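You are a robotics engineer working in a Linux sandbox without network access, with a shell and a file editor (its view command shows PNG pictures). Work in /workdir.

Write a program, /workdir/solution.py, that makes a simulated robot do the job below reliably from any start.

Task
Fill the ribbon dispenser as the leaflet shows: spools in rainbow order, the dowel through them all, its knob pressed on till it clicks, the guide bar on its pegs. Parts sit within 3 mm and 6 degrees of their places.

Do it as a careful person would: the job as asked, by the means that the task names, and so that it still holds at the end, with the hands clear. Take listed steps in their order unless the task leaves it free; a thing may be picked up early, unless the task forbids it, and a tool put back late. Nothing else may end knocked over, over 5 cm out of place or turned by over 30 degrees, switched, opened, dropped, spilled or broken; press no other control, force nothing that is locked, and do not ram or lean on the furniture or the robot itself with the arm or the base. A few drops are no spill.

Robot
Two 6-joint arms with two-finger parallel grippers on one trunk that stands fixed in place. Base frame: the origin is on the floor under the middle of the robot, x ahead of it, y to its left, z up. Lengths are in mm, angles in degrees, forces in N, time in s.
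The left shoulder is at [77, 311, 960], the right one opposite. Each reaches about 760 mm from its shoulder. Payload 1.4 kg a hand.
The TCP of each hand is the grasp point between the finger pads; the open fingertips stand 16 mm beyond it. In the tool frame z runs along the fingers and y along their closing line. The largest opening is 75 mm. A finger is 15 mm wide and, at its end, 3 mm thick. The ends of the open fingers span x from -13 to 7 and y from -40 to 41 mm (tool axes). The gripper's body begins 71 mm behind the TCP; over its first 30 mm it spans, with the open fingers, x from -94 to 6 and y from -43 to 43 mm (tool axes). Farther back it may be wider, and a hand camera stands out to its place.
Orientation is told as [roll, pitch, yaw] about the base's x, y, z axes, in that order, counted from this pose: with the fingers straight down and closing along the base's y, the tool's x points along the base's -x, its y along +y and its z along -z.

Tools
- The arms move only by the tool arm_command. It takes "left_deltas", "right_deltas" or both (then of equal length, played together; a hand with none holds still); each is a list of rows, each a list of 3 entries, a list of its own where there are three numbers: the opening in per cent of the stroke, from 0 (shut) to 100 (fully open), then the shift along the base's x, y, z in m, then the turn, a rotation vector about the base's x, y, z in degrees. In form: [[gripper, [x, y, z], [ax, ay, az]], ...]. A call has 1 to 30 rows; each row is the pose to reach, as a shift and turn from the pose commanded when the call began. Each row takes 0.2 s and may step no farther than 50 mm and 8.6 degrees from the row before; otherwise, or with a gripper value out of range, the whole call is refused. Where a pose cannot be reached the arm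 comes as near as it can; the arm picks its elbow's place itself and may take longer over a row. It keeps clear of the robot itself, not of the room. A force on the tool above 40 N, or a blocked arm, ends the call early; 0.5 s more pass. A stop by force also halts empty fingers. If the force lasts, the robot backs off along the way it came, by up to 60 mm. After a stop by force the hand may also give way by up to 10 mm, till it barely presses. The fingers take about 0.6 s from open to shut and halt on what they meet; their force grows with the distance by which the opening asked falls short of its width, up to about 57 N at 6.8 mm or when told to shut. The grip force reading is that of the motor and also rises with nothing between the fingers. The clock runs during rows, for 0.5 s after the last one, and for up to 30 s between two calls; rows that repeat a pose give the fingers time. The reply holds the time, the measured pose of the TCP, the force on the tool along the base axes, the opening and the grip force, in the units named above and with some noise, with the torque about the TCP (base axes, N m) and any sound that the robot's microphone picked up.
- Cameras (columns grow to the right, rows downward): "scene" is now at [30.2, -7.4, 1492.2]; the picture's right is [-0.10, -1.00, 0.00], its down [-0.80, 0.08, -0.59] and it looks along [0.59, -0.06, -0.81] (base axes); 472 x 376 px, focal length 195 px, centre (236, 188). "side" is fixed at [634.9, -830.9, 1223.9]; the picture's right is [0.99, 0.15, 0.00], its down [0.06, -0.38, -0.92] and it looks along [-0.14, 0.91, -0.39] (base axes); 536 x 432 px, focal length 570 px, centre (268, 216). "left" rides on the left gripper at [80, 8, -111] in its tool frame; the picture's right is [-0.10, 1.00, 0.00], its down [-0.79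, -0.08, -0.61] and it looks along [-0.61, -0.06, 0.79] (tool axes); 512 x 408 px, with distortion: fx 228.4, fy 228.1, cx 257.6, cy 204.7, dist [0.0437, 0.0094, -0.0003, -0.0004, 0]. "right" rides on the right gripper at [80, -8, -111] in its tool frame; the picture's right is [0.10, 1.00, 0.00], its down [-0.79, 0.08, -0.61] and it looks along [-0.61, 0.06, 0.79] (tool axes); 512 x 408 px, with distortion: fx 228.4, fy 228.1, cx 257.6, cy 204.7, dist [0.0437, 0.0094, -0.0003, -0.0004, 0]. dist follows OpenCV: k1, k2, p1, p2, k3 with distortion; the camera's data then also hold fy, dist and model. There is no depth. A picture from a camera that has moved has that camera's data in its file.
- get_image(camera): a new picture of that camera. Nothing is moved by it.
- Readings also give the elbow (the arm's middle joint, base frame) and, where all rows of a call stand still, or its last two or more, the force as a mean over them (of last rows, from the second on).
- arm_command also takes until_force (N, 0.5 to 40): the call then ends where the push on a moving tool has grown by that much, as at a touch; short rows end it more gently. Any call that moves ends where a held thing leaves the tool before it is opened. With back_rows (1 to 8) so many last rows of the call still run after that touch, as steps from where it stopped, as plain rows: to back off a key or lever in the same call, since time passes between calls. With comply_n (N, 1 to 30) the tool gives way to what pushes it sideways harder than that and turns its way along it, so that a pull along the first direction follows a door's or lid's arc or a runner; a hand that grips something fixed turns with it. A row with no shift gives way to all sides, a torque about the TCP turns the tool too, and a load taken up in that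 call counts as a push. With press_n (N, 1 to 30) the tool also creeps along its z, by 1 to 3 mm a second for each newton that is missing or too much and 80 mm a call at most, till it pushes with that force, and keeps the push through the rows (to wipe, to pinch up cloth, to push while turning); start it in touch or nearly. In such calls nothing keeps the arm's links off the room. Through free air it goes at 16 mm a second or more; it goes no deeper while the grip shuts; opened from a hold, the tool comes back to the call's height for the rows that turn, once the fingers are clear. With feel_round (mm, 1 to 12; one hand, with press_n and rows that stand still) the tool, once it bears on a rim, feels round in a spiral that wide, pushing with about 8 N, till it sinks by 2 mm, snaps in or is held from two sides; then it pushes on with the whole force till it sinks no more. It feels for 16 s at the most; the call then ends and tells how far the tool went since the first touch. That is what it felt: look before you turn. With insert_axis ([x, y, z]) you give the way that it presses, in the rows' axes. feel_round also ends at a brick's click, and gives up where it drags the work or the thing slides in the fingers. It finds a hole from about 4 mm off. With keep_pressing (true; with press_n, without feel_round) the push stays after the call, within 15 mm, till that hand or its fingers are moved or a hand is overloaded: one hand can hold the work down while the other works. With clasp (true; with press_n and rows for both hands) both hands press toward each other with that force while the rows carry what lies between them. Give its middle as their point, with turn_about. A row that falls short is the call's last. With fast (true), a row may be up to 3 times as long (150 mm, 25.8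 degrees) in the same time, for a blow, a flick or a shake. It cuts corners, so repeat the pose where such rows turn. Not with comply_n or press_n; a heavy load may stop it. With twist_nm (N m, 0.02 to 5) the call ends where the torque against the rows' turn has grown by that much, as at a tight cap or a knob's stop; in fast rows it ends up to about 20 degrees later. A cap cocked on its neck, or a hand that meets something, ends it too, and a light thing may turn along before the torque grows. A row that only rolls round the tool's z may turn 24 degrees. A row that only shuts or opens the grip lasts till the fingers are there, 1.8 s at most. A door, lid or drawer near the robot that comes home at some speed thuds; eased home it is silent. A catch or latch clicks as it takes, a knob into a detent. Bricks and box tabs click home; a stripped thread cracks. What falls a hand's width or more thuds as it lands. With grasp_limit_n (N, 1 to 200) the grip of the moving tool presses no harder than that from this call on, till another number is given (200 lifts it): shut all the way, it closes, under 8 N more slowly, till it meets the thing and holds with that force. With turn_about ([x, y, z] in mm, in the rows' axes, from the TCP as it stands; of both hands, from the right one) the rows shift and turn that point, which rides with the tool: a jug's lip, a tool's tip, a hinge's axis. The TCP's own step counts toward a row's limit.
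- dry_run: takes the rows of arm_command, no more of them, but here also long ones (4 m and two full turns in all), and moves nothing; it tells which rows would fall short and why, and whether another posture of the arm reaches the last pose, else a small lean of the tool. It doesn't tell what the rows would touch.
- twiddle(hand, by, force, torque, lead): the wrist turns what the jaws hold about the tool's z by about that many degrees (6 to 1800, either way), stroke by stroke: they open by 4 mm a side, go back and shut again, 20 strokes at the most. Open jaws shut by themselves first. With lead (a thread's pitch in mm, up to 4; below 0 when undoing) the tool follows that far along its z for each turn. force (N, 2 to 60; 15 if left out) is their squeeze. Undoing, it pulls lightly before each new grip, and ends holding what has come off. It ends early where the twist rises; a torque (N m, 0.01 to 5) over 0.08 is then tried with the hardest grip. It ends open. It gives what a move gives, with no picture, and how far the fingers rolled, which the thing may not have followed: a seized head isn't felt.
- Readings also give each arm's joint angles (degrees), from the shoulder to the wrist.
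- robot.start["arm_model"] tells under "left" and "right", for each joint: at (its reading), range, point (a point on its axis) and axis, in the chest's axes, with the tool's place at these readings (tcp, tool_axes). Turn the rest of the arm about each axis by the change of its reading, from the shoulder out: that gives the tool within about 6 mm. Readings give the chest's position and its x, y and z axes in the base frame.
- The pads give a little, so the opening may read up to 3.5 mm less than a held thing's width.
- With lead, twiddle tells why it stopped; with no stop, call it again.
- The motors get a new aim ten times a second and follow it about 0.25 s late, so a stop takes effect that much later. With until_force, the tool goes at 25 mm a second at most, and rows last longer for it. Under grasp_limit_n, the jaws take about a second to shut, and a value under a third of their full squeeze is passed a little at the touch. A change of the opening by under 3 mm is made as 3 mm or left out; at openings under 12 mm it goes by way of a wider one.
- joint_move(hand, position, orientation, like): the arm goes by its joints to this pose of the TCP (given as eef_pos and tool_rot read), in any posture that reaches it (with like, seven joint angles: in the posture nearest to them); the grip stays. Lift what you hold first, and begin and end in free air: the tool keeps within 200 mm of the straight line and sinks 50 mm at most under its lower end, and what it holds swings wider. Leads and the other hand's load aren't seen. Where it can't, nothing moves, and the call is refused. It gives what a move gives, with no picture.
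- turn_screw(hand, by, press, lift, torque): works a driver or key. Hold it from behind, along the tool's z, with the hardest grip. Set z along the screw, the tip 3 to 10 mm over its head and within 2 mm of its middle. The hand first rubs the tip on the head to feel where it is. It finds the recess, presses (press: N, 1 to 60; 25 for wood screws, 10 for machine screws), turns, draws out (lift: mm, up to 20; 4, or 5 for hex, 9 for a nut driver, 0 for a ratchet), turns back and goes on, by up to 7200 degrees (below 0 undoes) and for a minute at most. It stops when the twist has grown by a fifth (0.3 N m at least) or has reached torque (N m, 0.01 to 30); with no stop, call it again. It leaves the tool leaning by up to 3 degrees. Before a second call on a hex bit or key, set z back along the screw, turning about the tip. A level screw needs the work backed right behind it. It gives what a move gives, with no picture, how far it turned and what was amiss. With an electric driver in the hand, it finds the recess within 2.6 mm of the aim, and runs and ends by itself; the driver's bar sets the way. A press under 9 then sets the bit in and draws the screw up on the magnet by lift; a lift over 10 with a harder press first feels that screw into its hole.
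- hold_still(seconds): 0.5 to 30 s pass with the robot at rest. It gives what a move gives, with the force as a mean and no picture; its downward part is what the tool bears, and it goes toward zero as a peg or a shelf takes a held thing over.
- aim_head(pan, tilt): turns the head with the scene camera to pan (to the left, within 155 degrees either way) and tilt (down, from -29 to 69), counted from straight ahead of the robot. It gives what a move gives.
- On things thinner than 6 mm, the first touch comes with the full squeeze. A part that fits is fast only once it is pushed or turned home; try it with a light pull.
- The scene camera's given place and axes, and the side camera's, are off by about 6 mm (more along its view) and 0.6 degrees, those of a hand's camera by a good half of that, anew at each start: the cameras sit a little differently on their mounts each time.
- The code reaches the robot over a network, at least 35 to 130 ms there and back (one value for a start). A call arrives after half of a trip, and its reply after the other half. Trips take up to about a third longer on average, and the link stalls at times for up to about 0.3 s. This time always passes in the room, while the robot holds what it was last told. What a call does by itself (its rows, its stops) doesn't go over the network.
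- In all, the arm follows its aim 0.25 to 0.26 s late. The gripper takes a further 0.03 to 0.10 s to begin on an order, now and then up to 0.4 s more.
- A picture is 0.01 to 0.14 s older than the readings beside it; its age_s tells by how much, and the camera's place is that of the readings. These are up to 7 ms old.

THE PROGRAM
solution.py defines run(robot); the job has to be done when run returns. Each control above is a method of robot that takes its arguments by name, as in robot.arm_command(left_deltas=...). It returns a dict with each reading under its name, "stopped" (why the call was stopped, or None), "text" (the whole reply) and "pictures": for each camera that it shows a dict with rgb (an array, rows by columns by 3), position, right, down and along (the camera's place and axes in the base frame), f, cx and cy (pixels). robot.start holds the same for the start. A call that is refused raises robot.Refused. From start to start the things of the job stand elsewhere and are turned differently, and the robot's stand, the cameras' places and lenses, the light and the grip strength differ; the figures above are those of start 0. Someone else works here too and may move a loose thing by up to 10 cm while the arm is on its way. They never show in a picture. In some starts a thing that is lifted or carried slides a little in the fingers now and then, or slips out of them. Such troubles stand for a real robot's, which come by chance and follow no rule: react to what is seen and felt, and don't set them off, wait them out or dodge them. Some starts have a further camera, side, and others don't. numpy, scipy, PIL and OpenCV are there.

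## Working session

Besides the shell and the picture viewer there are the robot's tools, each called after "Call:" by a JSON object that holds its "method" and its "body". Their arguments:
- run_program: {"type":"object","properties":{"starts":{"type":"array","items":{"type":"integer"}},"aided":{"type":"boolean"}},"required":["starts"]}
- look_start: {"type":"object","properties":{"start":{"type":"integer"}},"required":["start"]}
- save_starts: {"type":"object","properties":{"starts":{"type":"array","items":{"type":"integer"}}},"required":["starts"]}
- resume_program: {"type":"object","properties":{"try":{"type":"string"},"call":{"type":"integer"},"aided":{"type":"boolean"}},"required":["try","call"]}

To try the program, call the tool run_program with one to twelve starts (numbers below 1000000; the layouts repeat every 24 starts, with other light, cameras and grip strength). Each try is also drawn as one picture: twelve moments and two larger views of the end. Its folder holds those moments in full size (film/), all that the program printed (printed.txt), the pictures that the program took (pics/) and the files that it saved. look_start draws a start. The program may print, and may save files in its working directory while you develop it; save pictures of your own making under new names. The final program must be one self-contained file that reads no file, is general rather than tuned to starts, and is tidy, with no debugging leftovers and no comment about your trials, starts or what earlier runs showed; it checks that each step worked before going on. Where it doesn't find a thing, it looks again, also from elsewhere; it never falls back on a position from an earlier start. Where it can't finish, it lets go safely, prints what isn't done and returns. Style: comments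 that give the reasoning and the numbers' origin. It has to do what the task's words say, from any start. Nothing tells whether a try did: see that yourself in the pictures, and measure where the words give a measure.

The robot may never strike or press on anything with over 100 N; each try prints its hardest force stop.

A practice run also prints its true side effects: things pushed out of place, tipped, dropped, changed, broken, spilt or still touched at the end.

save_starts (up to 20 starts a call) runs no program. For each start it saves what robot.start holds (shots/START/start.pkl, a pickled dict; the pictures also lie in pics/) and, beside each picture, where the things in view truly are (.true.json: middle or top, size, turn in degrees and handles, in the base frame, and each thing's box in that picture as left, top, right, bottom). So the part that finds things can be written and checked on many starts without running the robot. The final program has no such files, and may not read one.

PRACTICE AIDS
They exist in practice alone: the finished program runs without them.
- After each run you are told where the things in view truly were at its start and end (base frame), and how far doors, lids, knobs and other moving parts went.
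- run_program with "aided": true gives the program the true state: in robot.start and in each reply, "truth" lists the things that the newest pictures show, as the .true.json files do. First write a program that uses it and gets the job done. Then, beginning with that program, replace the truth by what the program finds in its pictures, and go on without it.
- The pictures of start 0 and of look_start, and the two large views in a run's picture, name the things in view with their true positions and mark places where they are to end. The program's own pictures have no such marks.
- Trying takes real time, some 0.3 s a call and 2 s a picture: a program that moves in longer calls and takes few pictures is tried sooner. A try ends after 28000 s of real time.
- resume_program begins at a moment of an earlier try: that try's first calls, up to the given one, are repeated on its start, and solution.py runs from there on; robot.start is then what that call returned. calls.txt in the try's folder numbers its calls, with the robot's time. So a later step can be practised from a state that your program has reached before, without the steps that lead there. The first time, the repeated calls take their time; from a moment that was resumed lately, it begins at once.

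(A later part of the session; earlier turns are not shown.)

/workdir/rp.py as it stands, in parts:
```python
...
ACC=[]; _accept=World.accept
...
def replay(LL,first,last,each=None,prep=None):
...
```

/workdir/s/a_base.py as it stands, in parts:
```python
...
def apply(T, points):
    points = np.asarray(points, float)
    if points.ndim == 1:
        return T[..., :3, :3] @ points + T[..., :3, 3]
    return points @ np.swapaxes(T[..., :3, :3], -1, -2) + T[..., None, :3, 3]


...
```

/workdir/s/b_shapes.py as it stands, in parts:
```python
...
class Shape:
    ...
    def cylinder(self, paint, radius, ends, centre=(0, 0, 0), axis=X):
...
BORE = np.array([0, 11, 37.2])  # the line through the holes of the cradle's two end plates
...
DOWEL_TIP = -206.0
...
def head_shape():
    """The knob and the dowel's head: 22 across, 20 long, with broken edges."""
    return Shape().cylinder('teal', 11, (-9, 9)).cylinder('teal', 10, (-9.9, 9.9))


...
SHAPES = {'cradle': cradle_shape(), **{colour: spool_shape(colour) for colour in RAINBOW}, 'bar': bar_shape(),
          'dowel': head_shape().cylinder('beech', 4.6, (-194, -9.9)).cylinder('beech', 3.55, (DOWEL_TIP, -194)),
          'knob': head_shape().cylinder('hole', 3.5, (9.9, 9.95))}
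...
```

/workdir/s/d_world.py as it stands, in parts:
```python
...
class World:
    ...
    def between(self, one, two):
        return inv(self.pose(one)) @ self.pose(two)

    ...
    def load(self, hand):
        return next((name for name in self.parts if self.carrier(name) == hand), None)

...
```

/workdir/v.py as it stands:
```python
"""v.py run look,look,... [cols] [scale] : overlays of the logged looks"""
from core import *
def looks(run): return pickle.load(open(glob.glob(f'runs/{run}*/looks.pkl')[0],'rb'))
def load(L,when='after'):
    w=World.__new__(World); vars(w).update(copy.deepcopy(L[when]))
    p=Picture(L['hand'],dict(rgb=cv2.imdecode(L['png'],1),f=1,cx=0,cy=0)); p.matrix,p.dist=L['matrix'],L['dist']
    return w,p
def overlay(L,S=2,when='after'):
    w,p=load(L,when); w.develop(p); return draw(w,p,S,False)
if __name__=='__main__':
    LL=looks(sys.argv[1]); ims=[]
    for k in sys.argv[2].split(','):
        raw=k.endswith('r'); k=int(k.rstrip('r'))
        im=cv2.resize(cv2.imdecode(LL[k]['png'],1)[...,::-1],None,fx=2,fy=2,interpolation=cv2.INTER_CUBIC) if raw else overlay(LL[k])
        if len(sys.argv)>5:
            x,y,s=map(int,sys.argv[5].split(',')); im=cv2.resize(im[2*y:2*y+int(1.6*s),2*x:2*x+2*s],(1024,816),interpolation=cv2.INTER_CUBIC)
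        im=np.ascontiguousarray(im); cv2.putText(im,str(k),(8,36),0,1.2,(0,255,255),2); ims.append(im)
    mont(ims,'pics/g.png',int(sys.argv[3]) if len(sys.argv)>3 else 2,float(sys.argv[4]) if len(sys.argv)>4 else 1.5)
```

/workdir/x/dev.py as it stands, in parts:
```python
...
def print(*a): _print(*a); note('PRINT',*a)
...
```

```bash
cd /workdir; export OMP_NUM_THREADS=1; cat > /tmp/q.py <<'E'
from rp import *
cases=[]
for run in ('014_start2','014_start18','013_start0','013_start1','013_start3'):
    LL=looks(run); ks=[k for k,L in enumerate(LL) if L['before']['parts'].get('dowel',[0])[0]==L['hand']]
    cases.append((run,LL,ks[0],ks[min(4,len(ks)-1)]+1))
for run,LL,a,b in cases:
    print(run,a,b)
    for r in (4.6,4.8,5.0,5.2):
        SHAPES['dowel']=head_shape().cylinder('beech', r, (-194, -9.9)).cylinder('beech', 3.55, (DOWEL_TIP, -194))
        out=[]
        def each(w,k,L):
            D=w.between('cradle','dowel'); tip=apply(D,DOWEL_TIP*X)-BORE
            out.append('%s%s(%.1f %.1f)'%(L['hand'][0],''.join(a[3:] for a in ACC if a[:3]=='dow'),tip[1],tip[2]))
        replay(LL,a,b,each); print('  ',r,' '.join(out))
E
python3 - < /tmp/q.py
```

```text
014_start2 41 49
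   4.6 l 0.68/77(132.6 35.8) l 0.76/76(-1.9 27.0) r 0.96/114 !20(-2.2 20.1) l 0.90/77(0.2 6.3) r 0.98/96 !26(2.6 -2.5) l 0.90/77(0.2 6.6) r 0.97/100 !27(2.6 -2.7) l 0.88/77(0.2 6.4) r 0.97/96 !23(0.3 0.5)
   4.8 l 0.82/77(132.7 31.7) l 0.87/76(-1.4 23.0) r 0.97/117(-1.8 19.6) l 0.92/77(1.3 -0.9) r 0.99/98(1.3 -1.0) l 0.94/77(1.1 -0.7) r 0.97/96(1.0 -0.8) l 0.94/77(0.9 -0.6) r 0.96/96(0.8 -0.6)
   5.0 l 0.84/77(132.8 27.9) l 0.89/74(-0.8 19.2) r 0.97/115(-1.3 18.9) l 0.95/76(1.9 -2.0) r 0.98/99(2.0 -1.8) l 0.95/76(1.9 -1.7) r 0.97/99(1.9 -1.7) l 0.95/76(1.9 -1.7) r 0.95/96(1.9 -1.6)
   5.2 l 0.86/73(132.8 25.0) l 0.90/73(-0.5 16.2) r 0.94/115(-0.9 18.2) l 0.99/73(2.5 -3.2) r 0.96/101 !11(2.6 -2.7) l 0.99/72(2.7 -2.9) r 0.96/99(2.7 -2.7) l 0.99/72(2.8 -2.8) r 0.96/97(2.8 -2.8)
014_start18 38 61
   4.6 l(77.0 25.7) l 0.93/59(-0.9 31.3) r 0.76/106(-1.5 29.1) l 0.89/63(-0.5 -0.6) r 0.61/111(-0.8 -0.8) r 0.64/106(-0.5 -0.5) r 0.67/101(-0.2 0.0) r 0.83/64(-0.6 -1.3) r 0.88/66(-0.3 -1.0) l 0.61/18(10.8 13.1) l 0.86/111 !16(-6.3 21.3) l 0.87/99 !40(-8.5 21.5) l 0.89/97 !24(-1.5 6.1) l 0.80/99(-2.0 6.6) l 0.67/76(-4.6 10.8) r 0.80/71 !14(1.4 -2.8) r 0.93/57 !10(2.4 -6.3) r 0.91/56 !9(3.3 -7.8) r 0.82/22(5.4 -8.2) l 0.82/50(2.2 -8.7) l 0.76/59 !24(0.2 -2.1) l 0.71/55(0.2 -3.8) l 0.70/43(2.9 -1.7) r 0.83/24 !20(1.8 -10.6)
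   4.8 l 0.57/58(77.1 26.6) l 0.95/59(-1.0 30.3) r 0.75/109(-1.5 29.1) l 0.90/62(-0.5 -0.9) r 0.65/112(-0.9 -0.8) r 0.67/106(-0.4 -0.4) r 0.69/98 !9(-0.3 0.1) r 0.85/66(-0.3 -1.2) r 0.95/60(0.0 -1.0) l 0.67/18(2.8 14.7) l 0.88/111 !9(-4.9 16.4) l 0.86/99 !28(-4.8 13.6) l 0.97/95 !12(0.1 2.9) l 0.94/99(-0.1 3.1) l 0.84/76(-1.5 5.5) r 0.84/64 !11(2.0 -3.6) r 0.95/60 !10(3.0 -7.0) r 0.95/55 !12(4.0 -8.3) r 0.65/17(6.1 -8.8) l 0.73/48(-0.8 -0.4) l 0.73/59 !13(0.8 1.0) l 0.78/55(-1.9 -4.7) l 0.78/41 !9(1.9 -3.9) r 0.95/21(-1.3 -5.2)
   5.0 l 0.60/57(77.3 25.2) l 0.95/61(-1.2 28.4) r 0.77/111(-1.4 28.5) l 0.94/62(-0.4 -1.7) r 0.71/105(-0.6 -1.3) r 0.70/103(-0.1 -0.9) r 0.74/101 !9(0.1 -0.4) r 0.81/68(0.2 -1.7) r 0.92/64(0.4 -1.6) l 0.71/17(2.3 13.0) l 0.89/116(-3.3 12.1) l 0.89/97 !19(-2.7 8.1) l 0.98/93 !13(-1.2 3.5) l 0.97/95 !8(-1.1 3.2) l 0.96/76 !11(0.1 1.5) r 0.85/68 !16(2.5 -4.5) r 0.94/62 !13(3.7 -7.9) r 0.96/55 !17(4.7 -9.2) r(6.4 -10.0) l 0.71/48(-0.5 -0.1) l 0.74/58 !10(0.5 1.1) l 0.75/53(1.5 -6.7) l 0.79/42 !12(0.2 -3.2) r 0.95/20(-3.1 -3.1)
   5.2 l 0.65/55(77.6 23.7) l 0.97/60(-1.5 26.5) r 0.75/110(-1.2 28.1) l 0.90/63(-0.3 -2.4) r 0.70/109(-0.3 -1.8) r 0.73/100(0.2 -1.4) r 0.76/94 !9(0.5 -0.9) r 0.86/70(0.7 -2.1) r 0.89/63(0.8 -2.1) l 0.67/18(1.9 11.2) l 0.89/114(-0.8 5.0) l 0.92/97 !16(-0.3 2.1) l 0.99/91(0.1 1.1) l 0.96/92(0.2 1.1) l 0.95/74 !17(3.1 -3.4) r 0.82/72 !23(3.6 -5.5) r 0.95/61 !19(4.9 -9.1) r 0.93/56 !17(6.0 -10.4) r(7.7 -11.3) l 0.70/47(-0.0 -0.8) l 0.75/57(0.2 0.4) l 0.63/60(0.6 1.0) l 0.80/41 !14(0.4 -7.1) r 0.95/20(-2.8 -2.3)
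013_start0 39 47
   4.6 r 0.77/71(153.1 28.5) r 0.68/74(-1.7 32.3) l 0.82/143 !28(-2.2 28.9) r 0.62/66 !16(-0.3 1.6) l 0.54/145(-0.5 1.8) r 1.00/15(1.6 -14.9) l 0.56/147(-0.8 2.1) r 0.59/71(-1.1 2.3) l 0.83/53(-0.4 1.8)
   4.8 r 0.79/68(155.1 24.5) r 0.66/68(-1.2 28.9) l 0.81/143 !16(-1.9 28.5) r 0.69/68(-0.0 1.1) l 0.54/149(-0.1 1.4) r 0.66/65(-0.1 1.4) l 0.53/146(-0.1 1.4) r 0.66/67(-0.1 1.5) l 0.83/53(-0.2 1.7)
   5.0 r 0.82/60(156.2 22.4) r 0.65/63(-1.0 25.9) l 0.80/143 !9(-1.5 28.3) r 0.68/65(0.4 0.9) l 0.55/145(0.3 1.1) r 0.66/67(0.2 1.2) l 0.55/148(0.3 1.2) r 0.66/65(0.2 1.2) l 0.80/55(-0.0 1.6)
   5.2 r 0.81/52(157.5 19.9) r 0.63/62(-0.7 22.3) l 0.78/144(-1.3 28.1) r 0.68/62(0.7 0.7) l 0.58/146(0.7 0.8) r 0.68/62(0.6 0.8) l 0.57/145(0.7 0.8) r 0.63/62(0.7 0.8) l 0.76/51(0.0 1.6)
013_start1 48 52
   4.6 r 0.97/69 !11(129.4 29.7) r 0.97/69(4.8 36.0) l 0.78/55(6.4 33.6) r 1.00/69(0.1 -1.3) l 0.97/98(-0.4 -3.4)
   4.8 r 1.00/67(131.6 26.3) r 1.00/71(7.3 30.7) l 0.78/54(6.6 33.3) r 1.00/71(0.3 -1.6) l 0.99/100(-0.3 -3.5)
   5.0 r 1.00/71(134.2 22.3) r 1.00/74(9.5 26.4) l 0.72/58(7.2 32.0) r 1.00/68(0.9 -3.1) l 1.00/103 !11(0.4 -4.2)
   5.2 r 1.00/72(135.8 20.0) r 1.00/76(10.8 23.8) l 0.57/65(11.1 22.5) r 1.00/76(5.1 -13.7) l 0.99/104 !43(0.8 -4.5)
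013_start3 42 76
   4.6 r 1.00/91 !9(78.5 18.2) r 0.99/91 !9(-0.2 27.8) l 0.77/43(-2.1 34.7) r 1.00/88 !13(-0.5 -0.1) l 0.98/92(-0.3 0.2) l 0.90/129 !15(-1.4 0.5) l 0.66/47(-0.4 0.8) l 0.83/59(0.7 -0.2) l(-0.4 -0.9) l(-1.1 -1.7) r 0.96/55 !13(-0.1 -0.3) r 0.86/51 !12(-2.1 2.0) r 0.91/55 !11(-2.9 3.3) r 0.84/37(-0.1 -5.5) l 0.56/18(0.8 -0.9) l(1.3 0.4) l 0.64/25(-0.5 0.1) l(1.6 -0.4) l(1.2 -0.2) l 0.63/19(5.0 -7.2) l 0.57/30 !9(1.6 -4.3) l(3.0 -4.3) l(2.6 -6.0) r 0.89/27(-0.3 -0.8) l(-0.3 -0.8) l(-0.3 -0.8) l(-0.3 -0.8) l(-0.3 -0.8) r(-0.3 -0.8) r(-0.3 -0.8) r(-0.3 -0.8) r 0.82/28(-0.2 -0.7) r 0.73/33(-0.3 -0.6) r 0.79/19(0.2 -0.8) l 0.64/14(0.1 -0.3)
   4.8 r 1.00/94(80.7 15.7) r 1.00/94 !9(0.8 24.8) l 0.74/39(-2.3 35.0) r 1.00/88(-0.8 0.3) l 0.99/91(-0.8 0.6) l 0.92/130 !9(-1.5 0.6) l 0.69/45(-0.4 0.9) l 0.85/59 !8(0.6 -0.0) l 0.54/28(-0.0 0.1) l(-0.9 -0.8) r 0.98/55 !10(-0.1 -0.7) r 0.92/50 !10(-1.6 1.6) r 0.95/55 !8(-2.2 3.0) r 0.94/33(-0.9 -1.6) l 0.62/21(-0.5 1.2) l(0.2 2.6) l 0.77/22 !9(2.2 -19.6) l(4.4 -20.1) l(4.1 -19.9) l(6.3 -18.4) l 0.73/26(-6.2 11.1) l 0.59/17(-2.8 7.5) l(-2.8 5.9) r 0.85/27(-0.3 -0.8) l(-0.3 -0.8) l(-0.3 -0.8) l(-0.3 -0.8) l(-0.3 -0.8) r(-0.3 -0.8) r(-0.3 -0.8) r(-0.3 -0.8) r 0.82/28(-0.2 -0.7) r 0.73/33(-0.3 -0.6) r 0.71/17(0.2 -0.7) l(-0.1 -0.6)
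   5.0 r 1.00/93(81.8 14.6) r 1.00/90(1.1 24.0) l 0.81/36(-2.3 35.4) r 1.00/87(-1.2 0.7) l 0.98/91(-1.2 1.0) l 0.89/129(-1.6 0.7) l 0.75/44(-0.5 1.0) l 0.84/58(0.5 0.2) l(-0.6 -0.4) l(-1.3 -1.1) r 0.98/56(-0.2 -1.2) r 0.96/50(-1.4 1.0) r 0.91/55(-1.8 1.7) r 0.91/32(-2.5 3.3) l 0.67/21(-1.6 4.2) l(-1.0 5.5) l 0.75/20(1.2 -16.4) l 0.73/15 !12(4.8 -13.9) l(4.5 -13.7) l 0.62/16 !18(5.4 -10.5) l 0.62/29 !12(2.3 -7.5) l(3.7 -7.6) l(3.0 -9.3) r 0.85/27(-0.3 -0.8) l(-0.3 -0.8) l(-0.3 -0.8) l(-0.3 -0.8) l(-0.3 -0.8) r(-0.3 -0.8) r(-0.3 -0.8) r(-0.3 -0.8) r 0.86/28(-0.2 -0.7) r 0.73/33(-0.3 -0.6) r(0.3 0.0) l(-0.0 0.1)
   5.2 r 1.00/86(83.1 13.4) r 1.00/86(1.9 21.7) l(2.0 21.7) r 0.98/87(3.2 -13.8) l 0.99/93 !28(-2.8 2.2) l 0.86/129(-1.9 0.7) l 0.71/41(-0.6 1.0) l 0.71/58(0.3 0.4) l(-0.8 -0.2) l(-1.6 -0.9) r 1.00/55(0.4 -2.8) r 0.96/46(-0.7 -0.8) r 0.93/55(-1.1 -0.2) r 0.94/35(-1.5 -0.7) l 0.55/22(-0.7 -0.0) l(0.0 1.3) l 0.62/26(-1.4 1.5) l 0.88/16(1.8 2.0) l 0.64/14(0.0 4.6) l 0.63/19(2.9 -0.9) l 0.54/28(-1.4 2.1) l(0.2 2.0) l(-0.3 0.4) r 0.85/27(-0.3 -0.8) l(-0.3 -0.8) l(-0.3 -0.8) l(-0.3 -0.8) l(-0.3 -0.8) r(-0.3 -0.8) r(-0.3 -0.8) r(-0.3 -0.8) r 0.86/28(-0.2 -0.7) r 0.73/33(-0.3 -0.6) r 0.79/14(-1.1 0.4) l(-1.5 0.5)
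```

```bash
cd /workdir; export OMP_NUM_THREADS=1; awk '/CHECKPOINT spools/{exit} 1' runs/014_start2/log.txt | cut -c1-230 | grep -v "seat_for\|approach\|search\|fetch\|park\|let_go"; python3 - <<'E'
import pickle
L=pickle.load(open('runs/014_start2/looks.pkl','rb'))
last=None
for k,l in enumerate(L):
    t=l['truth'].get('bar')
    if t and t!=last: print(k,t); last=t
E
```

```text
  0     0s look#0 l  ora 0.89/132, yel 0.82/125, blu 0.88/115, kno 1.00/17 (8.2s)
  0     0s look#1 r  cra 0.93/195, bar 0.62/98 (3.3s)
  2    10s look#2 r  cra 0.79/253, red 0.72/82, gre 0.71/65 (5.2s)
  4    19s look#3 r  red 0.86/63, pur 0.96/81 (2.1s)
  6    26s look#4 l  dow 0.82/135 (2.6s)
  7    36s close_on left red 54
  7    36s inspect red left
  7    36s viewpoint l worth 1.76 moves 79 eye [-63.34   6.47 216.94]
  9    40s look#5 l ('red',) red 0.88/130, gre 1.00/84, pur 0.90/131, bar 0.96/51, dow 0.79/38 (1.1s)
 11    43s look#6 l ('red',) red 0.87/156, gre 0.81/138, pur 0.82/148, bar 0.93/30, dow 0.86/51 (0.8s)
 12    46s slide l err [-1.4  0.2  2.4] 0.1° F [-3.6  1.4 -0.1]
 13    46s look#7 l ('red',) red 0.85/158, gre 0.84/153, pur 0.70/138, bar 0.83/18, dow 0.80/46 (0.6s)
 14    48s slide l err [-1.7  0.9 -0.1] 0.4° F [0.3 0.  0.3]
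 15    50s set_grip l 0 -> 52.2
 16    52s inspect cradle left
 16    52s viewpoint l worth 1.78 moves 111 eye [-77.29  21.53 199.53]
 18    55s look#8 l ('cradle',) cra 0.90/362, red 0.76/144, gre 0.94/31, pur 0.81/58, dow 0.75/109 m:bar1 (0.8s)
 20    58s look#9 l ('cradle',) cra 0.81/210, red 0.84/141 m:bar1 (0.4s)
 21    60s slide l err [-1.1  0.4 -0.5] 0.2° F [-0.2 -0.1  0.8]
 22    60s look#10 l ('cradle', 'red') cra 0.85/208, red 0.87/98 m:bar1 (0.4s)
 23    62s slide l err [-0.5 -0.5  0.6] 0.3° F [ 1.1  0.  -0.5]
 24    64s slide l err [-0.6  1.5  0.8] 0.3° F [-0.6 -0.7  0.9]
 25    65s set_grip l 59.2 -> 59.2
 27    67s look#11 l ('red',) cra 0.82/329, red 0.93/44 m:bar1 (0.9s)
 27    67s close_on left orange 54
 30    78s look#12 l ('orange',) ora 0.97/162, blu 0.93/144 m:bar1 (0.5s)
 31    80s slide l err [-0.6 -1.  -0.7] 0.2° F [ 0.8 -0.1 -0.2]
 32    80s look#13 l ('orange',) ora 0.96/178, blu 0.92/163 m:bar1 (0.5s)
 33    82s slide l err [-0.2 -0.2 -0.3] 0.3° F [ 0.8 -0.3  0.2]
 34    84s set_grip l 0 -> 53.0
 38    93s look#14 l ('cradle',) cra 0.83/186, red 0.95/42, ora 0.84/141, dow 0.60/15 m:bar2 (0.8s)
 39    96s slide l err [-0.7 -0.8  0.2] 0.2° F [-0.5  0.5 -0.8]
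 40    96s look#15 l ('cradle', 'orange') cra 0.76/202, red 0.83/42, ora 0.78/124, dow 0.60/20 m:bar2 (0.5s)
 41    97s slide l err [-0.5  1.5 -0.4] 0.2° F [-1.3 -0.6  0.5]
 42    99s slide l err [-1.6  0.8  0.6] 0.2° F [-0.5  0.2  1.1]
 43   100s set_grip l 60.0 -> 60.0
 45   102s look#16 l ('orange',) cra 0.80/309, red 0.98/51, ora 0.92/64 m:bar2 (0.5s)
 45   102s close_on left yellow 54
 48   113s look#17 l ('yellow',) yel 0.87/93, blu 0.94/145 m:bar2 (0.5s)
 49   115s slide l err [ 0.2 -0.7  0.8] 0.2° F [0.2 0.7 0.2]
 50   115s look#18 l ('yellow',) yel 0.78/123, blu 0.95/168 m:bar2 (0.3s)
 51   117s slide l err [ 0.  -1.6  1.1] 0.3° F [-0.4 -0.1  0.3]
 52   118s set_grip l 0 -> 53.0
 56   128s look#19 l ('cradle',) cra 0.91/256, red 0.97/60 !16, ora 0.94/85, yel 0.79/102, dow 0.62/24 m:bar2 (0.5s)
 57   130s slide l err [-1.3 -0.2 -0.7] 0.3° F [ 0.2  0.2 -0.4]
 58   130s look#20 l ('cradle', 'yellow') cra 0.89/232, red 0.77/90, ora 0.98/98, yel 0.73/105, dow 0.59/34 m:bar2 (0.5s)
 59   132s slide l err [-2.  -0.1 -1. ] 0.5° F [ 1.1  0.2 -0.6]
 61   134s PRINT yellow: the left hand was held up 17 mm short
 62   138s slide l err [-0.7 -0.2 -0.1] 0.2° F [ 1.6 -0.1 -0.7]
 64   139s look#21 l ('cradle',) cra 0.87/266, red 0.95/62, ora 0.99/82, yel 0.76/97 m:bar2 (1.0s)
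 65   141s slide l err [-0.7  0.  -1.2] 0.3° F [-0.3  0.2 -0.8]
 66   141s look#22 l ('cradle', 'yellow') cra 0.93/233, red 0.79/86, ora 0.98/106, yel 0.73/103, dow 0.56/34 m:bar2 (0.5s)
 67   143s slide l err [-1.3  1.2 -0.3] 0.3° F [ 0.   0.  -0.4]
 68   145s slide l err [0.2 0.8 1.9] 0.3° F [-0.5  0.   0.6]
 69   146s set_grip l 60.0 -> 60.0
 71   148s look#23 l ('yellow',) cra 0.88/332, red 0.87/100, ora 0.97/77, yel 0.96/69, dow 0.65/26 m:bar2 (0.9s)
 71   148s close_on left green 54
 73   155s look#24 l ('green',) gre 0.88/168, pur 0.84/141, dow 0.82/96 m:bar2 (1.0s)
 74   158s slide l err [-0.6  0.8 -3.7] 0.2° F [ 2.6 -1.  -0.9]
 75   158s look#25 l ('green',) gre 0.76/174, pur 0.80/98, dow 0.67/94 m:bar2 (1.1s)
 76   161s slide l err [-1.  -0.4 -1.5] 0.6° F [-0.8  0.3  0.3]
 77   162s set_grip l 0 -> 53.0
 80   167s look#26 l ('cradle',) cra 0.91/149, red 0.98/56, ora 0.88/94, yel 0.51/87, gre 0.76/142, dow 0.72/50 m:bar2 (1.0s)
 81   170s slide l err [-0.2  1.8 -0.2] 0.2° F [ 0.2 -0.5 -0.1]
 82   170s look#27 l ('cradle', 'green') cra 0.86/152, red 1.00/57, ora 0.57/105, yel 0.66/90, gre 0.77/108, dow 0.61/41 m:bar2 (0.8s)
 83   172s slide l err [-0.7  0.3 -0.8] 0.4° F [-0.5 -1.1 -0.4]
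 84   173s slide l err [-0.7  0.4 -0.6] 0.3° F [ 0.5  0.  -0.5]
 85   175s set_grip l 60.0 -> 60.0
 87   177s look#28 l ('green',) cra 0.85/246, red 0.98/65, ora 0.64/103, yel 0.68/80, gre 0.94/50 m:bar2 (0.8s)
 87   177s close_on left blue 54
 90   187s look#29 l ('blue',) blu 0.96/163 m:bar2 (0.2s)
 91   189s slide l err [-0.2 -0.5 -1.9] 0.4° F [ 0.6 -0.6  0.5]
 92   189s look#30 l ('blue',) blu 0.95/177 m:bar2 (0.3s)
 93   191s slide l err [-0.8 -0.3 -1.1] 0.0° F [ 0.6 -0.1 -0.3]
 94   192s set_grip l 0 -> 53.0
 98   201s look#31 l ('cradle',) cra 0.92/133, ora 1.00/47, yel 0.79/92, blu 0.83/154, dow 0.78/69 m:bar2 (1.4s)
 99   205s slide l err [-0.3  0.4 -0.4] 0.4° F [ 0.3 -0.2 -1. ]
100   205s look#32 l ('cradle', 'blue') cra 0.88/112, ora 1.00/50, yel 0.67/97, gre 0.59/79, blu 0.87/115, dow 0.80/61 m:bar2 (1.7s)
101   208s slide l err [ 0.   1.4 -0.3] 0.3° F [1.6 0.4 0.2]
102   209s slide l err [-0.1  0.2 -0.5] 0.3° F [-0.9  0.4 -0.1]
103   210s set_grip l 60.0 -> 60.0
105   213s look#33 l ('blue',) cra 0.83/169, ora 1.00/52, yel 0.85/81, gre 0.56/93, blu 0.89/53, dow 0.71/59 m:bar2 (2.3s)
105   213s close_on left purple 54
107   220s look#34 l ('purple',) pur 0.78/169 m:bar2 (0.3s)
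108   222s slide l err [-0.1 -0.8 -0.1] 0.3° F [-2.   0.1  0.3]
109   222s look#35 l ('purple',) pur 0.69/173 m:bar2 (0.4s)
110   224s slide l err [-0.1 -0.6  0.3] 0.2° F [-1.6  1.  -0.7]
111   226s set_grip l 0 -> 52.8
114   231s look#36 l ('cradle',) cra 0.78/107, yel 0.76/25, gre 0.86/51, blu 0.77/44, pur 0.62/136, dow 0.81/122, bar 0.80/160 (2.0s)
115   235s slide l err [-0.3  1.5 -0.3] 0.1° F [-0.2 -0.8  0.2]
116   235s look#37 l ('cradle', 'purple') cra 0.84/92, yel 0.69/59, gre 0.76/42, blu 0.69/49, bar 0.53/174, dow 0.80/96 !19 MISS purple (2.9s)
117   239s slide l err [-0.5  0.4 -1.2] 0.4° F [-0.5 -0.9 -0.5]
118   241s slide l err [-0.3 -0.6  0.5] 0.3° F [-0.2  1.   0.6]
119   242s set_grip l 59.8 -> 59.8
121   244s look#38 l ('purple',) cra 0.84/135, ora 0.68/31, yel 0.88/60, gre 0.84/38, blu 0.78/36, pur 0.89/38, bar 0.56/181, dow 0.85/87 (1.5s)
2 {'name': 'guide bar', 'centre': [398.0, 243.0, 750.0], 'size': [184.0, 16.0, 20.0], 'yaw': -43.0, 'tilt': 0, 'foot_top_z': [740.0, 760.0]}
```

```bash
cd /workdir; export OMP_NUM_THREADS=1; head -75 runs/014_start8/log.txt | cut -c1-210 | grep -v "approach\|fetch\|park\|let_go"
```

```text
  0     0s look#0 l  cra 0.80/86, red 0.67/63, blu 0.68/44, bar 0.95/55 (10.7s)
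  0     0s look#1 r  cra 0.86/134, bar 0.88/32, gre 0.86/76 (1.6s)
  0     0s search ['cradle']
  0     0s search ['cradle', 'red', 'orange', 'yellow', 'green', 'blue', 'purple', 'bar', 'dowel', 'knob']
  2    12s look#2 l  cra 0.85/291, red 0.85/94 !16, gre 0.68/94, bar 0.98/57, pur 0.80/90, dow 0.75/101 (5.5s)
  4    20s look#3 l  cra 0.73/157, red 0.74/35, gre 0.77/74, blu 0.79/161, pur 0.77/35, bar 0.91/167, ora 0.95/42, yel 0.84/123 (2.9s)
  7    30s look#4 l  ora 0.81/78 (0.5s)
  9    34s look#5 r  cra 0.95/19, red 0.92/66, gre 0.86/70, blu 0.77/47, pur 0.92/65, bar 0.77/44, dow 0.71/87 (0.8s)
 11    38s look#6 r  cra 1.00/33, red 0.91/143, gre 0.92/72, pur 0.95/176, dow 0.86/117 (1.1s)
 14    46s look#7 r   (0.3s)
 16    50s look#8 l   (0.1s)
 19    55s look#9 r  red 0.70/40 (0.2s)
 21    59s look#10 r ('knob',) cra 0.98/50, dow 0.86/135 MISS knob (0.5s)
 24    66s look#11 l ('knob',) cra 0.68/72, dow 0.82/28 MISS knob (0.5s)
 26    70s look#12 l ('knob',)  MISS knob (0.2s)
 28    75s look#13 l ('knob',) cra 0.72/229, ora 0.91/23, yel 0.79/143, gre 0.62/72, blu 0.76/133, bar 0.68/189, kno 1.00/15 (2.5s)
 28    75s search ['cradle']
 28    75s search ['red']
 30    84s close_on right red 54
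 33    89s look#14 r ('red',) red 0.94/109, gre 0.84/161, pur 0.67/123, dow 0.70/88 (0.5s)
 34    91s slide r err [-0.6 -0.2 -2.1] 0.4° F [-3.   1.   0.2]
 35    91s look#15 r ('red',) red 0.93/123, gre 0.80/173, pur 0.67/165 (0.5s)
 36    93s slide r err [-0.5  0.7 -0.2] 0.2° F [ 0.4 -1.   0.9]
 37    95s set_grip r 0 -> 53.0
 38    97s seat_for red held [-5.4 -0.   6.4] axis [0.87 0.   0.5 ] seat [-70.  11.  37.]
 40   100s look#16 r ('cradle',) cra 0.93/138, red 0.90/78, yel 0.76/163, blu 0.86/81, bar 0.97/116 (0.6s)
 40   100s seat_for red held [-5.8 -0.2  6.5] axis [0.86 0.   0.5 ] seat [-70.  11.  37.]
 41   103s slide r err [-0.3 -0.4 -0.4] 0.2° F [ 0.5  0.5 -0.8]
 42   103s look#17 r ('cradle', 'red') cra 0.81/162, red 1.00/69, yel 0.77/172, bar 0.97/89 (0.4s)
 43   104s slide r err [-1.3 -0.7 -2. ] 0.3° F [-1.8 -0.4 -0.4]
 45   107s PRINT red: the right hand was held up 7 mm short
 45   107s search ['cradle']
 45   107s seat_for red held [-5.7 -0.3  6.5] axis [0.87 0.   0.5 ] seat [-70.  11.  37.]
 46   110s slide r err [ -3.4  -3.3 -14.2] 2.1° F [ 0.5  0.  -1.4]
 48   111s look#18 r ('cradle',) red 0.93/69, yel 0.79/168, blu 0.86/72, bar 0.94/124 !251 MISS cradle m:cradle1 (1.5s)
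 48   111s PRINT red: the cradle was not seen where it was expected
 48   111s search ['cradle']
 50   117s look#19 l ('cradle',) red 0.62/34, ora 0.94/62, yel 0.70/123, gre 0.60/83, blu 0.73/156, pur 0.83/90, bar 0.96/184, dow 0.56/16 MISS cradle m:cradle2 (1.6s)
 52   121s look#20 l ('cradle',) red 1.00/28, yel 0.69/120, gre 0.66/64, pur 0.82/85, bar 0.96/132, dow 0.52/31 MISS cradle m:cradle2 (1.2s)
 54   128s look#21 l ('cradle',) dow 0.70/44 MISS cradle m:cradle2 (0.3s)
 56   133s look#22 l ('cradle',) ora 0.83/150, yel 0.89/102, blu 0.73/124, pur 0.54/52, bar 0.87/106, kno 1.00/15 MISS cradle m:cradle2 (2.0s)
 58   137s look#23 l ('cradle',) ora 0.73/90, yel 0.58/24, bar 0.93/69, kno 1.00/15 MISS cradle m:cradle2 (2.4s)
 60   144s look#24 r ('cradle',) red 0.82/73, gre 0.92/79, pur 0.84/122, dow 0.62/105 MISS cradle m:cradle2 (1.6s)
 62   149s look#25 l ('cradle',) ora 0.76/70, yel 0.76/37, gre 0.80/54, blu 0.63/70 MISS cradle m:cradle2 (0.5s)
 64   153s look#26 l ('cradle',) yel 0.68/28, dow 0.76/45 MISS cradle m:cradle2 (0.5s)
 66   159s look#27 l ('cradle',) gre 0.71/28, pur 0.79/98 MISS cradle m:cradle2 (1.4s)
 68   166s look#28 l ('cradle',)  MISS cradle m:cradle2 (0.9s)
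 71   177s look#29 l ('cradle',) pur 0.90/42, dow 0.82/45 MISS cradle m:cradle2 (0.9s)
 74   184s look#30 l ('cradle',)  MISS cradle m:cradle2 (0.1s)
 76   188s look#31 l ('cradle',) gre 0.80/70, pur 0.86/118 MISS cradle m:cradle2 (1.4s)
 78   194s look#32 l ('cradle',) gre 0.62/157, pur 0.57/97, dow 0.80/50 MISS cradle m:cradle2 (0.8s)
 81   202s look#33 l ('cradle',)  MISS cradle m:cradle2 (0.6s)
 81   202s PRINT red: not found: cradle
 81   202s search ['cradle']
 83   207s look#34 l ('cradle',) yel 0.77/166, gre 0.78/81, pur 0.82/83, bar 0.91/185, dow 0.63/27 MISS cradle m:cradle2 (0.8s)
 85   212s look#35 l ('cradle',) yel 0.70/60, gre 0.67/57, pur 0.83/65, bar 0.66/160 !16, dow 0.81/57, kno 1.00/15 MISS cradle m:cradle2 (2.1s)
 87   217s look#36 l ('cradle',) ora 0.66/58, yel 0.59/99, gre 0.67/46, blu 0.56/64, bar 0.81/75, kno 1.00/15 MISS cradle m:cradle2 (2.1s)
 89   223s look#37 l ('cradle',) gre 0.78/125, pur 0.85/89, dow 0.82/83 MISS cradle m:cradle2 (0.7s)
 91   228s look#38 l ('cradle',) ora 0.75/131, yel 0.81/81, blu 0.74/86, bar 0.68/22, kno 1.00/16 MISS cradle m:cradle2 (2.5s)
 93   234s look#39 l ('cradle',) ora 0.70/86, yel 0.84/64, blu 0.59/70, bar 0.84/73 MISS cradle m:cradle2 (1.8s)
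 95   240s look#40 l ('cradle',)  MISS cradle m:cradle2 (0.8s)
 97   245s look#41 l ('cradle',) ora 0.74/53, blu 0.60/53, bar 0.84/51, kno 1.00/14 MISS cradle m:cradle2 (0.7s)
 99   251s look#42 l ('cradle',) gre 0.82/68, pur 0.84/133, dow 0.78/95 MISS cradle m:cradle2 (0.7s)
101   255s look#43 l ('cradle',)  MISS cradle m:cradle2 (1.1s)
104   263s look#44 l ('cradle',)  MISS cradle m:cradle2 (0.1s)
106   266s look#45 r ('cradle',) red 0.73/75 MISS cradle m:cradle2 (0.3s)
109   274s look#46 l ('cradle',) ora 0.67/64, yel 0.53/49, gre 0.87/15, blu 0.61/54 MISS cradle m:cradle2 (1.3s)
112   282s look#47 l ('cradle',)  MISS cradle m:cradle2 (0.1s)
114   288s look#48 l ('cradle',) ora 1.00/18, gre 1.00/15, bar 0.76/25, kno 1.00/16 MISS cradle m:cradle2 (1.2s)
114   288s PRINT red: not found: cradle
```

```bash
cd /workdir; awk '/CHECKPOINT spools/{f=1} f' runs/014_start18/log.txt | cut -c1-190 | grep -v " approach\| search\| fetch\| park\| let_go\|viewpoint" | awk '/CHECKPOINT dowel/{exit} 1'
```

```text
109   215s CHECKPOINT spools
109   215s close_on left dowel 9
111   220s look#36 l ('dowel',) dow 0.74/103 (0.2s)
112   222s slide l err [ 0.  -1.5  1.7] 0.3° F [-2.  -0.4  0.2]
113   222s look#37 l ('dowel',) dow 0.78/89 (0.2s)
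114   223s slide l err [-0.3 -1.1  1. ] 0.1° F [-2.  -0.7 -0.6]
115   224s set_grip l 0 -> 8.3
116   226s seat_for dowel held [-75.   -0.   52.1] axis [-0.87 -0.    0.5 ] seat [102.  11.  37.]
117   226s look#38 l ('dowel',)  MISS dowel (0.5s)
119   229s look#39 l ('dowel',) dow 0.93/59 (0.2s)
121   234s look#40 r ('cradle', 'dowel') cra 0.84/128, ora 0.65/23, yel 0.87/84, gre 0.99/71, blu 0.87/71, pur 0.84/50, dow 0.77/105 (1.3s)
121   234s watch dowel out 229.7 org [-1.4 29.9] tip [-1.4 29.2] sd [0.93 0.62 0.71] cradle [413.7 457.6] TRUE [228.2  -3.5  28.8]
122   238s slide l err [-1.3  0.1 -0.9] 0.4° F [1.4 1.6 0.3]
123   238s look#41 l ('dowel',) dow 0.89/63 (0.3s)
124   238s look#42 r ('cradle', 'dowel') cra 0.83/121, ora 0.77/22, yel 0.91/81, gre 0.97/72, blu 0.83/66, pur 0.81/53, dow 0.61/109 (1.9s)
124   238s watch dowel out 203.7 org [-1.2 -0.5] tip [-0.9 -0.8] sd [0.51 0.55 0.6 ] cradle [414.5 455.6] TRUE [204.5  -2.8  -1.2]
125   241s slide l err [-0.4  0.7 -0.5] 0.1° F [2.8 1.  0.1]
126   243s slide l err [-1.1  0.8 -0.1] 0.3° F [ 2.7  1.2 -0.3]
127   243s look#43 r ('cradle', 'dowel') cra 0.83/138, ora 0.57/21, yel 0.93/76, gre 0.99/73, blu 0.93/61, pur 0.76/55, dow 0.63/106 (1.1s)
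127   243s watch dowel out 187.6 org [-0.1 -0.5] tip [-0.1 -0.5] sd [0.54 0.89 0.66] cradle [414.8 455.4] TRUE [188.9  -0.4  -2.2]
129   257s wiggle l short 0.5 F [-1.  -0.3  0.2]
130   257s look#44 r ('cradle', 'dowel') cra 0.85/137, ora 0.61/31, yel 0.92/75, gre 0.99/73, blu 0.92/59, pur 0.93/44, dow 0.69/109 (1.5s)
130   257s watch dowel out 177.3 org [-1.2  0.7] tip [-1.2  0.7] sd [0.54 0.86 0.61] cradle [415.1 455.1] TRUE [178.6   0.2  -0.2]
131   261s slide l err [ 0.7 -0.1  0.1] 0.6° F [ 0.2 -0.5  0.9]
133   263s look#45 r ('cradle', 'dowel') cra 0.85/105, yel 0.70/73, gre 0.92/73, blu 0.94/71, pur 1.00/54, dow 0.83/65 (0.8s)
133   263s watch dowel out 124.8 org [-1.1  0.3] tip [-1.1  0.3] sd [2.87 0.92 0.81] cradle [416.2 455.1] TRUE [127.6  -0.2  -1.2]
134   266s slide l err [ 0.6 -0.7  0.1] 0.5° F [ 0.7 -0.4 -1.2]
135   266s look#46 r ('cradle', 'dowel') cra 0.83/95, yel 0.69/77, gre 0.93/68, blu 0.96/68, pur 0.93/46, dow 0.91/65 (0.9s)
135   266s watch dowel out 109.5 org [-1.   0.7] tip [-1.   0.7] sd [0.61 0.7  0.56] cradle [414.  455.7] TRUE [109.7  -0.   -1.2]
136   269s set_grip l 18.6 -> 18.7
138   271s look#47 l ('dowel',) cra 0.83/103, gre 0.67/27, blu 0.81/48, pur 0.83/41, dow 0.71/17 (1.4s)
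138   271s take_head [(array([[  1.  ,   0.  ,   0.  , -98.51],
       [  0.  ,   1.  ,   0.  ,  47.88],
       [  0.  ,   0.  ,   1.  ,  -0.  ],
       [  0.  ,   0.  ,   0.  ,   1.  ]]), [])]
140   278s close_on left dowel 22
140   278s inspect dowel left
142   281s look#48 l ('dowel',) dow 0.86/111 (0.7s)
142   281s PRINT dowel: the left hand is at the end of its reach
142   281s take_head [(array([[   1.  ,    0.  ,    0.  , -100.5 ],
       [   0.  ,    1.  ,    0.  ,   48.82],
       [   0.  ,    0.  ,    1.  ,   -0.  ],
       [   0.  ,    0.  ,    0.  ,    1.  ]]), [])]
142   281s close_on left dowel 22
144   284s look#49 l ('dowel',) dow 0.86/99 !40 (0.3s)
144   284s PRINT dowel: the left hand is at the end of its reach
144   284s take_head [(array([[   1.  ,    0.  ,    0.  , -104.28],
       [   0.  ,    1.  ,    0.  ,   50.64],
       [   0.  ,    0.  ,    1.  ,   -0.  ],
       [   0.  ,    0.  ,    0.  ,    1.  ]]), [])]
144   284s close_on left dowel 22
146   286s look#50 l ('dowel',) dow 0.88/98 !26 (0.3s)
147   288s slide l err [-2.   1.4 -2.2] 0.3° F [ 0.7  0.6 -0.1]
148   288s look#51 l ('dowel',) dow 0.83/98 (0.3s)
149   289s slide l err [0.2 0.6 1.2] 0.4° F [-1.7  0.  -0.8]
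150   290s set_grip l 0 -> 20.2
151   290s look#52 l ('cradle',) dow 0.67/76 MISS cradle (0.4s)
152   293s slide l err [-0.7 -1.5 -2.7] 0.5° F [ 1.5  0.1 -0.7]
156   302s look#53 r ('cradle', 'dowel') cra 0.80/148, red 0.97/34, ora 0.86/22, yel 0.67/27, gre 0.54/41, blu 0.65/54, pur 1.00/33, bar 0.94/50, dow 0.81/67 (1.4s)
156   302s watch dowel out 86.1 org [ 5.3 -0.5] tip [ 5.3 -0.5] sd [0.59 1.29 0.75] cradle [404.1 458.5] TRUE [80.  -1.9  1.8]
158   312s wiggle l short 3.0 F [-0.7  0.5 -1.3]
160   314s look#54 r ('cradle', 'dowel') cra 0.84/128, red 0.89/38, ora 0.76/29, yel 0.62/39, gre 0.65/43, blu 0.82/22, bar 0.97/63, dow 0.90/62 (1.3s)
160   314s watch dowel out 79.3 org [ 8.2 -2.3] tip [ 8.2 -2.3] sd [0.55 1.05 0.66] cradle [402.7 456.1] TRUE [75.4 -0.5 -0.2]
162   324s wiggle l short 2.1 F [-0.3 -0.7 -0.3]
163   324s look#55 r ('cradle', 'dowel') cra 0.87/129, red 0.88/40, ora 0.71/31, yel 0.57/44, gre 0.62/37, blu 0.78/18, pur 1.00/14, bar 0.94/64, dow 0.89/57 (1.2s)
163   324s watch dowel out 73.5 org [ 7.6 -2.3] tip [ 7.6 -2.3] sd [0.5  0.95 0.6 ] cradle [401.1 457.3] TRUE [70.  -1.1 -0.2]
164   328s slide l err [ 0.7 -0.8 -3.2] 0.9° F [ 1.1  0.  -1.6]
166   330s look#56 r ('cradle', 'dowel') cra 0.90/156, red 0.66/56, ora 0.69/39, yel 0.85/20, pur 0.82/17, bar 0.95/82, dow 0.80/15 (1.0s)
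166   330s watch dowel out 26.5 org [ 5.6 -2.9] tip [ 5.6 -2.9] sd [0.5  0.89 0.65] cradle [399.2 457.2] TRUE [23.7  0.9 -0.2]
167   332s set_grip l 30.2 -> 30.2
169   334s look#57 l ('dowel',) cra 0.96/93, blu 0.92/50, pur 0.79/100, dow 0.71/48 (0.5s)
169   334s take_head [(array([[  1.  ,   0.  ,   0.  , -21.6 ],
       [  0.  ,   1.  ,   0.  ,  12.06],
       [  0.  ,   0.  ,   1.  ,  -0.  ],
       [  0.  ,   0.  ,   0.  ,   1.  ]]), [])]
171   344s close_on left dowel 22
173   347s look#58 l ('dowel',) cra 1.00/85, blu 0.96/54, pur 0.82/80, dow 0.71/59 !18 (0.7s)
174   349s slide l err [-0.3  1.   0. ] 0.3° F [-0.1  0.8  0.3]
175   349s look#59 l ('dowel',) cra 0.97/97, blu 0.90/58, pur 0.72/99, dow 0.79/57 (1.0s)
176   352s slide l err [ 0.3 -0.2  0.5] 0.3° F [-1.2 -0.7  0.6]
177   353s set_grip l 0 -> 20.2
178   353s look#60 l ('cradle',) cra 0.94/96, blu 0.83/41, pur 0.88/73, dow 0.70/43 (0.9s)
179   356s slide l err [ 0.7 -1.3 -3.1] 0.4° F [ 0.9  0.2 -0.5]
183   365s look#61 r ('cradle', 'dowel') cra 0.95/134, red 1.00/20, ora 0.88/25, yel 0.65/43, gre 0.80/76, blu 0.71/83, pur 0.93/59, bar 0.89/79, dow 0.91/22 (1.8s)
183   365s watch dowel out 23.7 org [ 2.  -1.4] tip [ 2.  -1.4] sd [0.45 0.61 0.6 ] cradle [393.7 462.3] TRUE [21.9 -0.  -0.2]
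185   375s wiggle l short 1.9 F [0.3 0.3 0.9]
186   375s look#62 r ('cradle', 'dowel') cra 0.92/142, red 1.00/17, ora 0.74/23, yel 0.64/39, gre 0.83/65, blu 0.76/87, pur 0.90/61, bar 0.91/86, dow 0.84/19 (1.7s)
186   375s watch dowel out 16.7 org [ 1.8 -1.2] tip [ 1.8 -1.2] sd [0.37 0.52 0.49] cradle [393.7 462. ] TRUE [15.2 -0.3 -0.2]
188   390s wiggle l short 1.6 F [-1.8 -0.1 -0.1]
189   390s look#63 r ('cradle', 'dowel') cra 0.95/133, red 1.00/18, ora 0.76/21, yel 0.69/42, gre 0.84/62, blu 0.71/83, pur 0.95/57, bar 0.95/82 MISS dowel (4.2s)
189   390s watch dowel out 3.0 org [ 1.1 -2.1] tip [ 1.1 -2.1] sd [0.59 0.61 0.52] cradle [393.5 462. ] TRUE [ 2.5 -0.3  0.8]
190   396s slide l err [ 0.8 -0.1 -1.1] 0.4° F [ 2.6  0.3 -0.8]
191   396s look#64 r ('cradle', 'dowel') cra 0.97/138, red 1.00/17, ora 0.75/24, yel 0.72/39, gre 0.83/71, blu 0.73/85, pur 0.93/59, bar 0.95/81 MISS dowel (1.6s)
191   396s watch dowel out 0.4 org [ 0.4 -1.1] tip [ 0.4 -1.1] sd [0.7  0.64 0.61] cradle [392.9 462.7] TRUE [-0.2  0.4 -0.2]
192   399s set_grip l 30.2 -> 30.2
194   401s look#65 l ('dowel',) cra 0.91/114, gre 0.91/56 !16, blu 0.52/107, pur 0.85/79 !16, dow 0.65/20 (1.1s)
194   401s PRINT dowel [1.1 0. ]
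```

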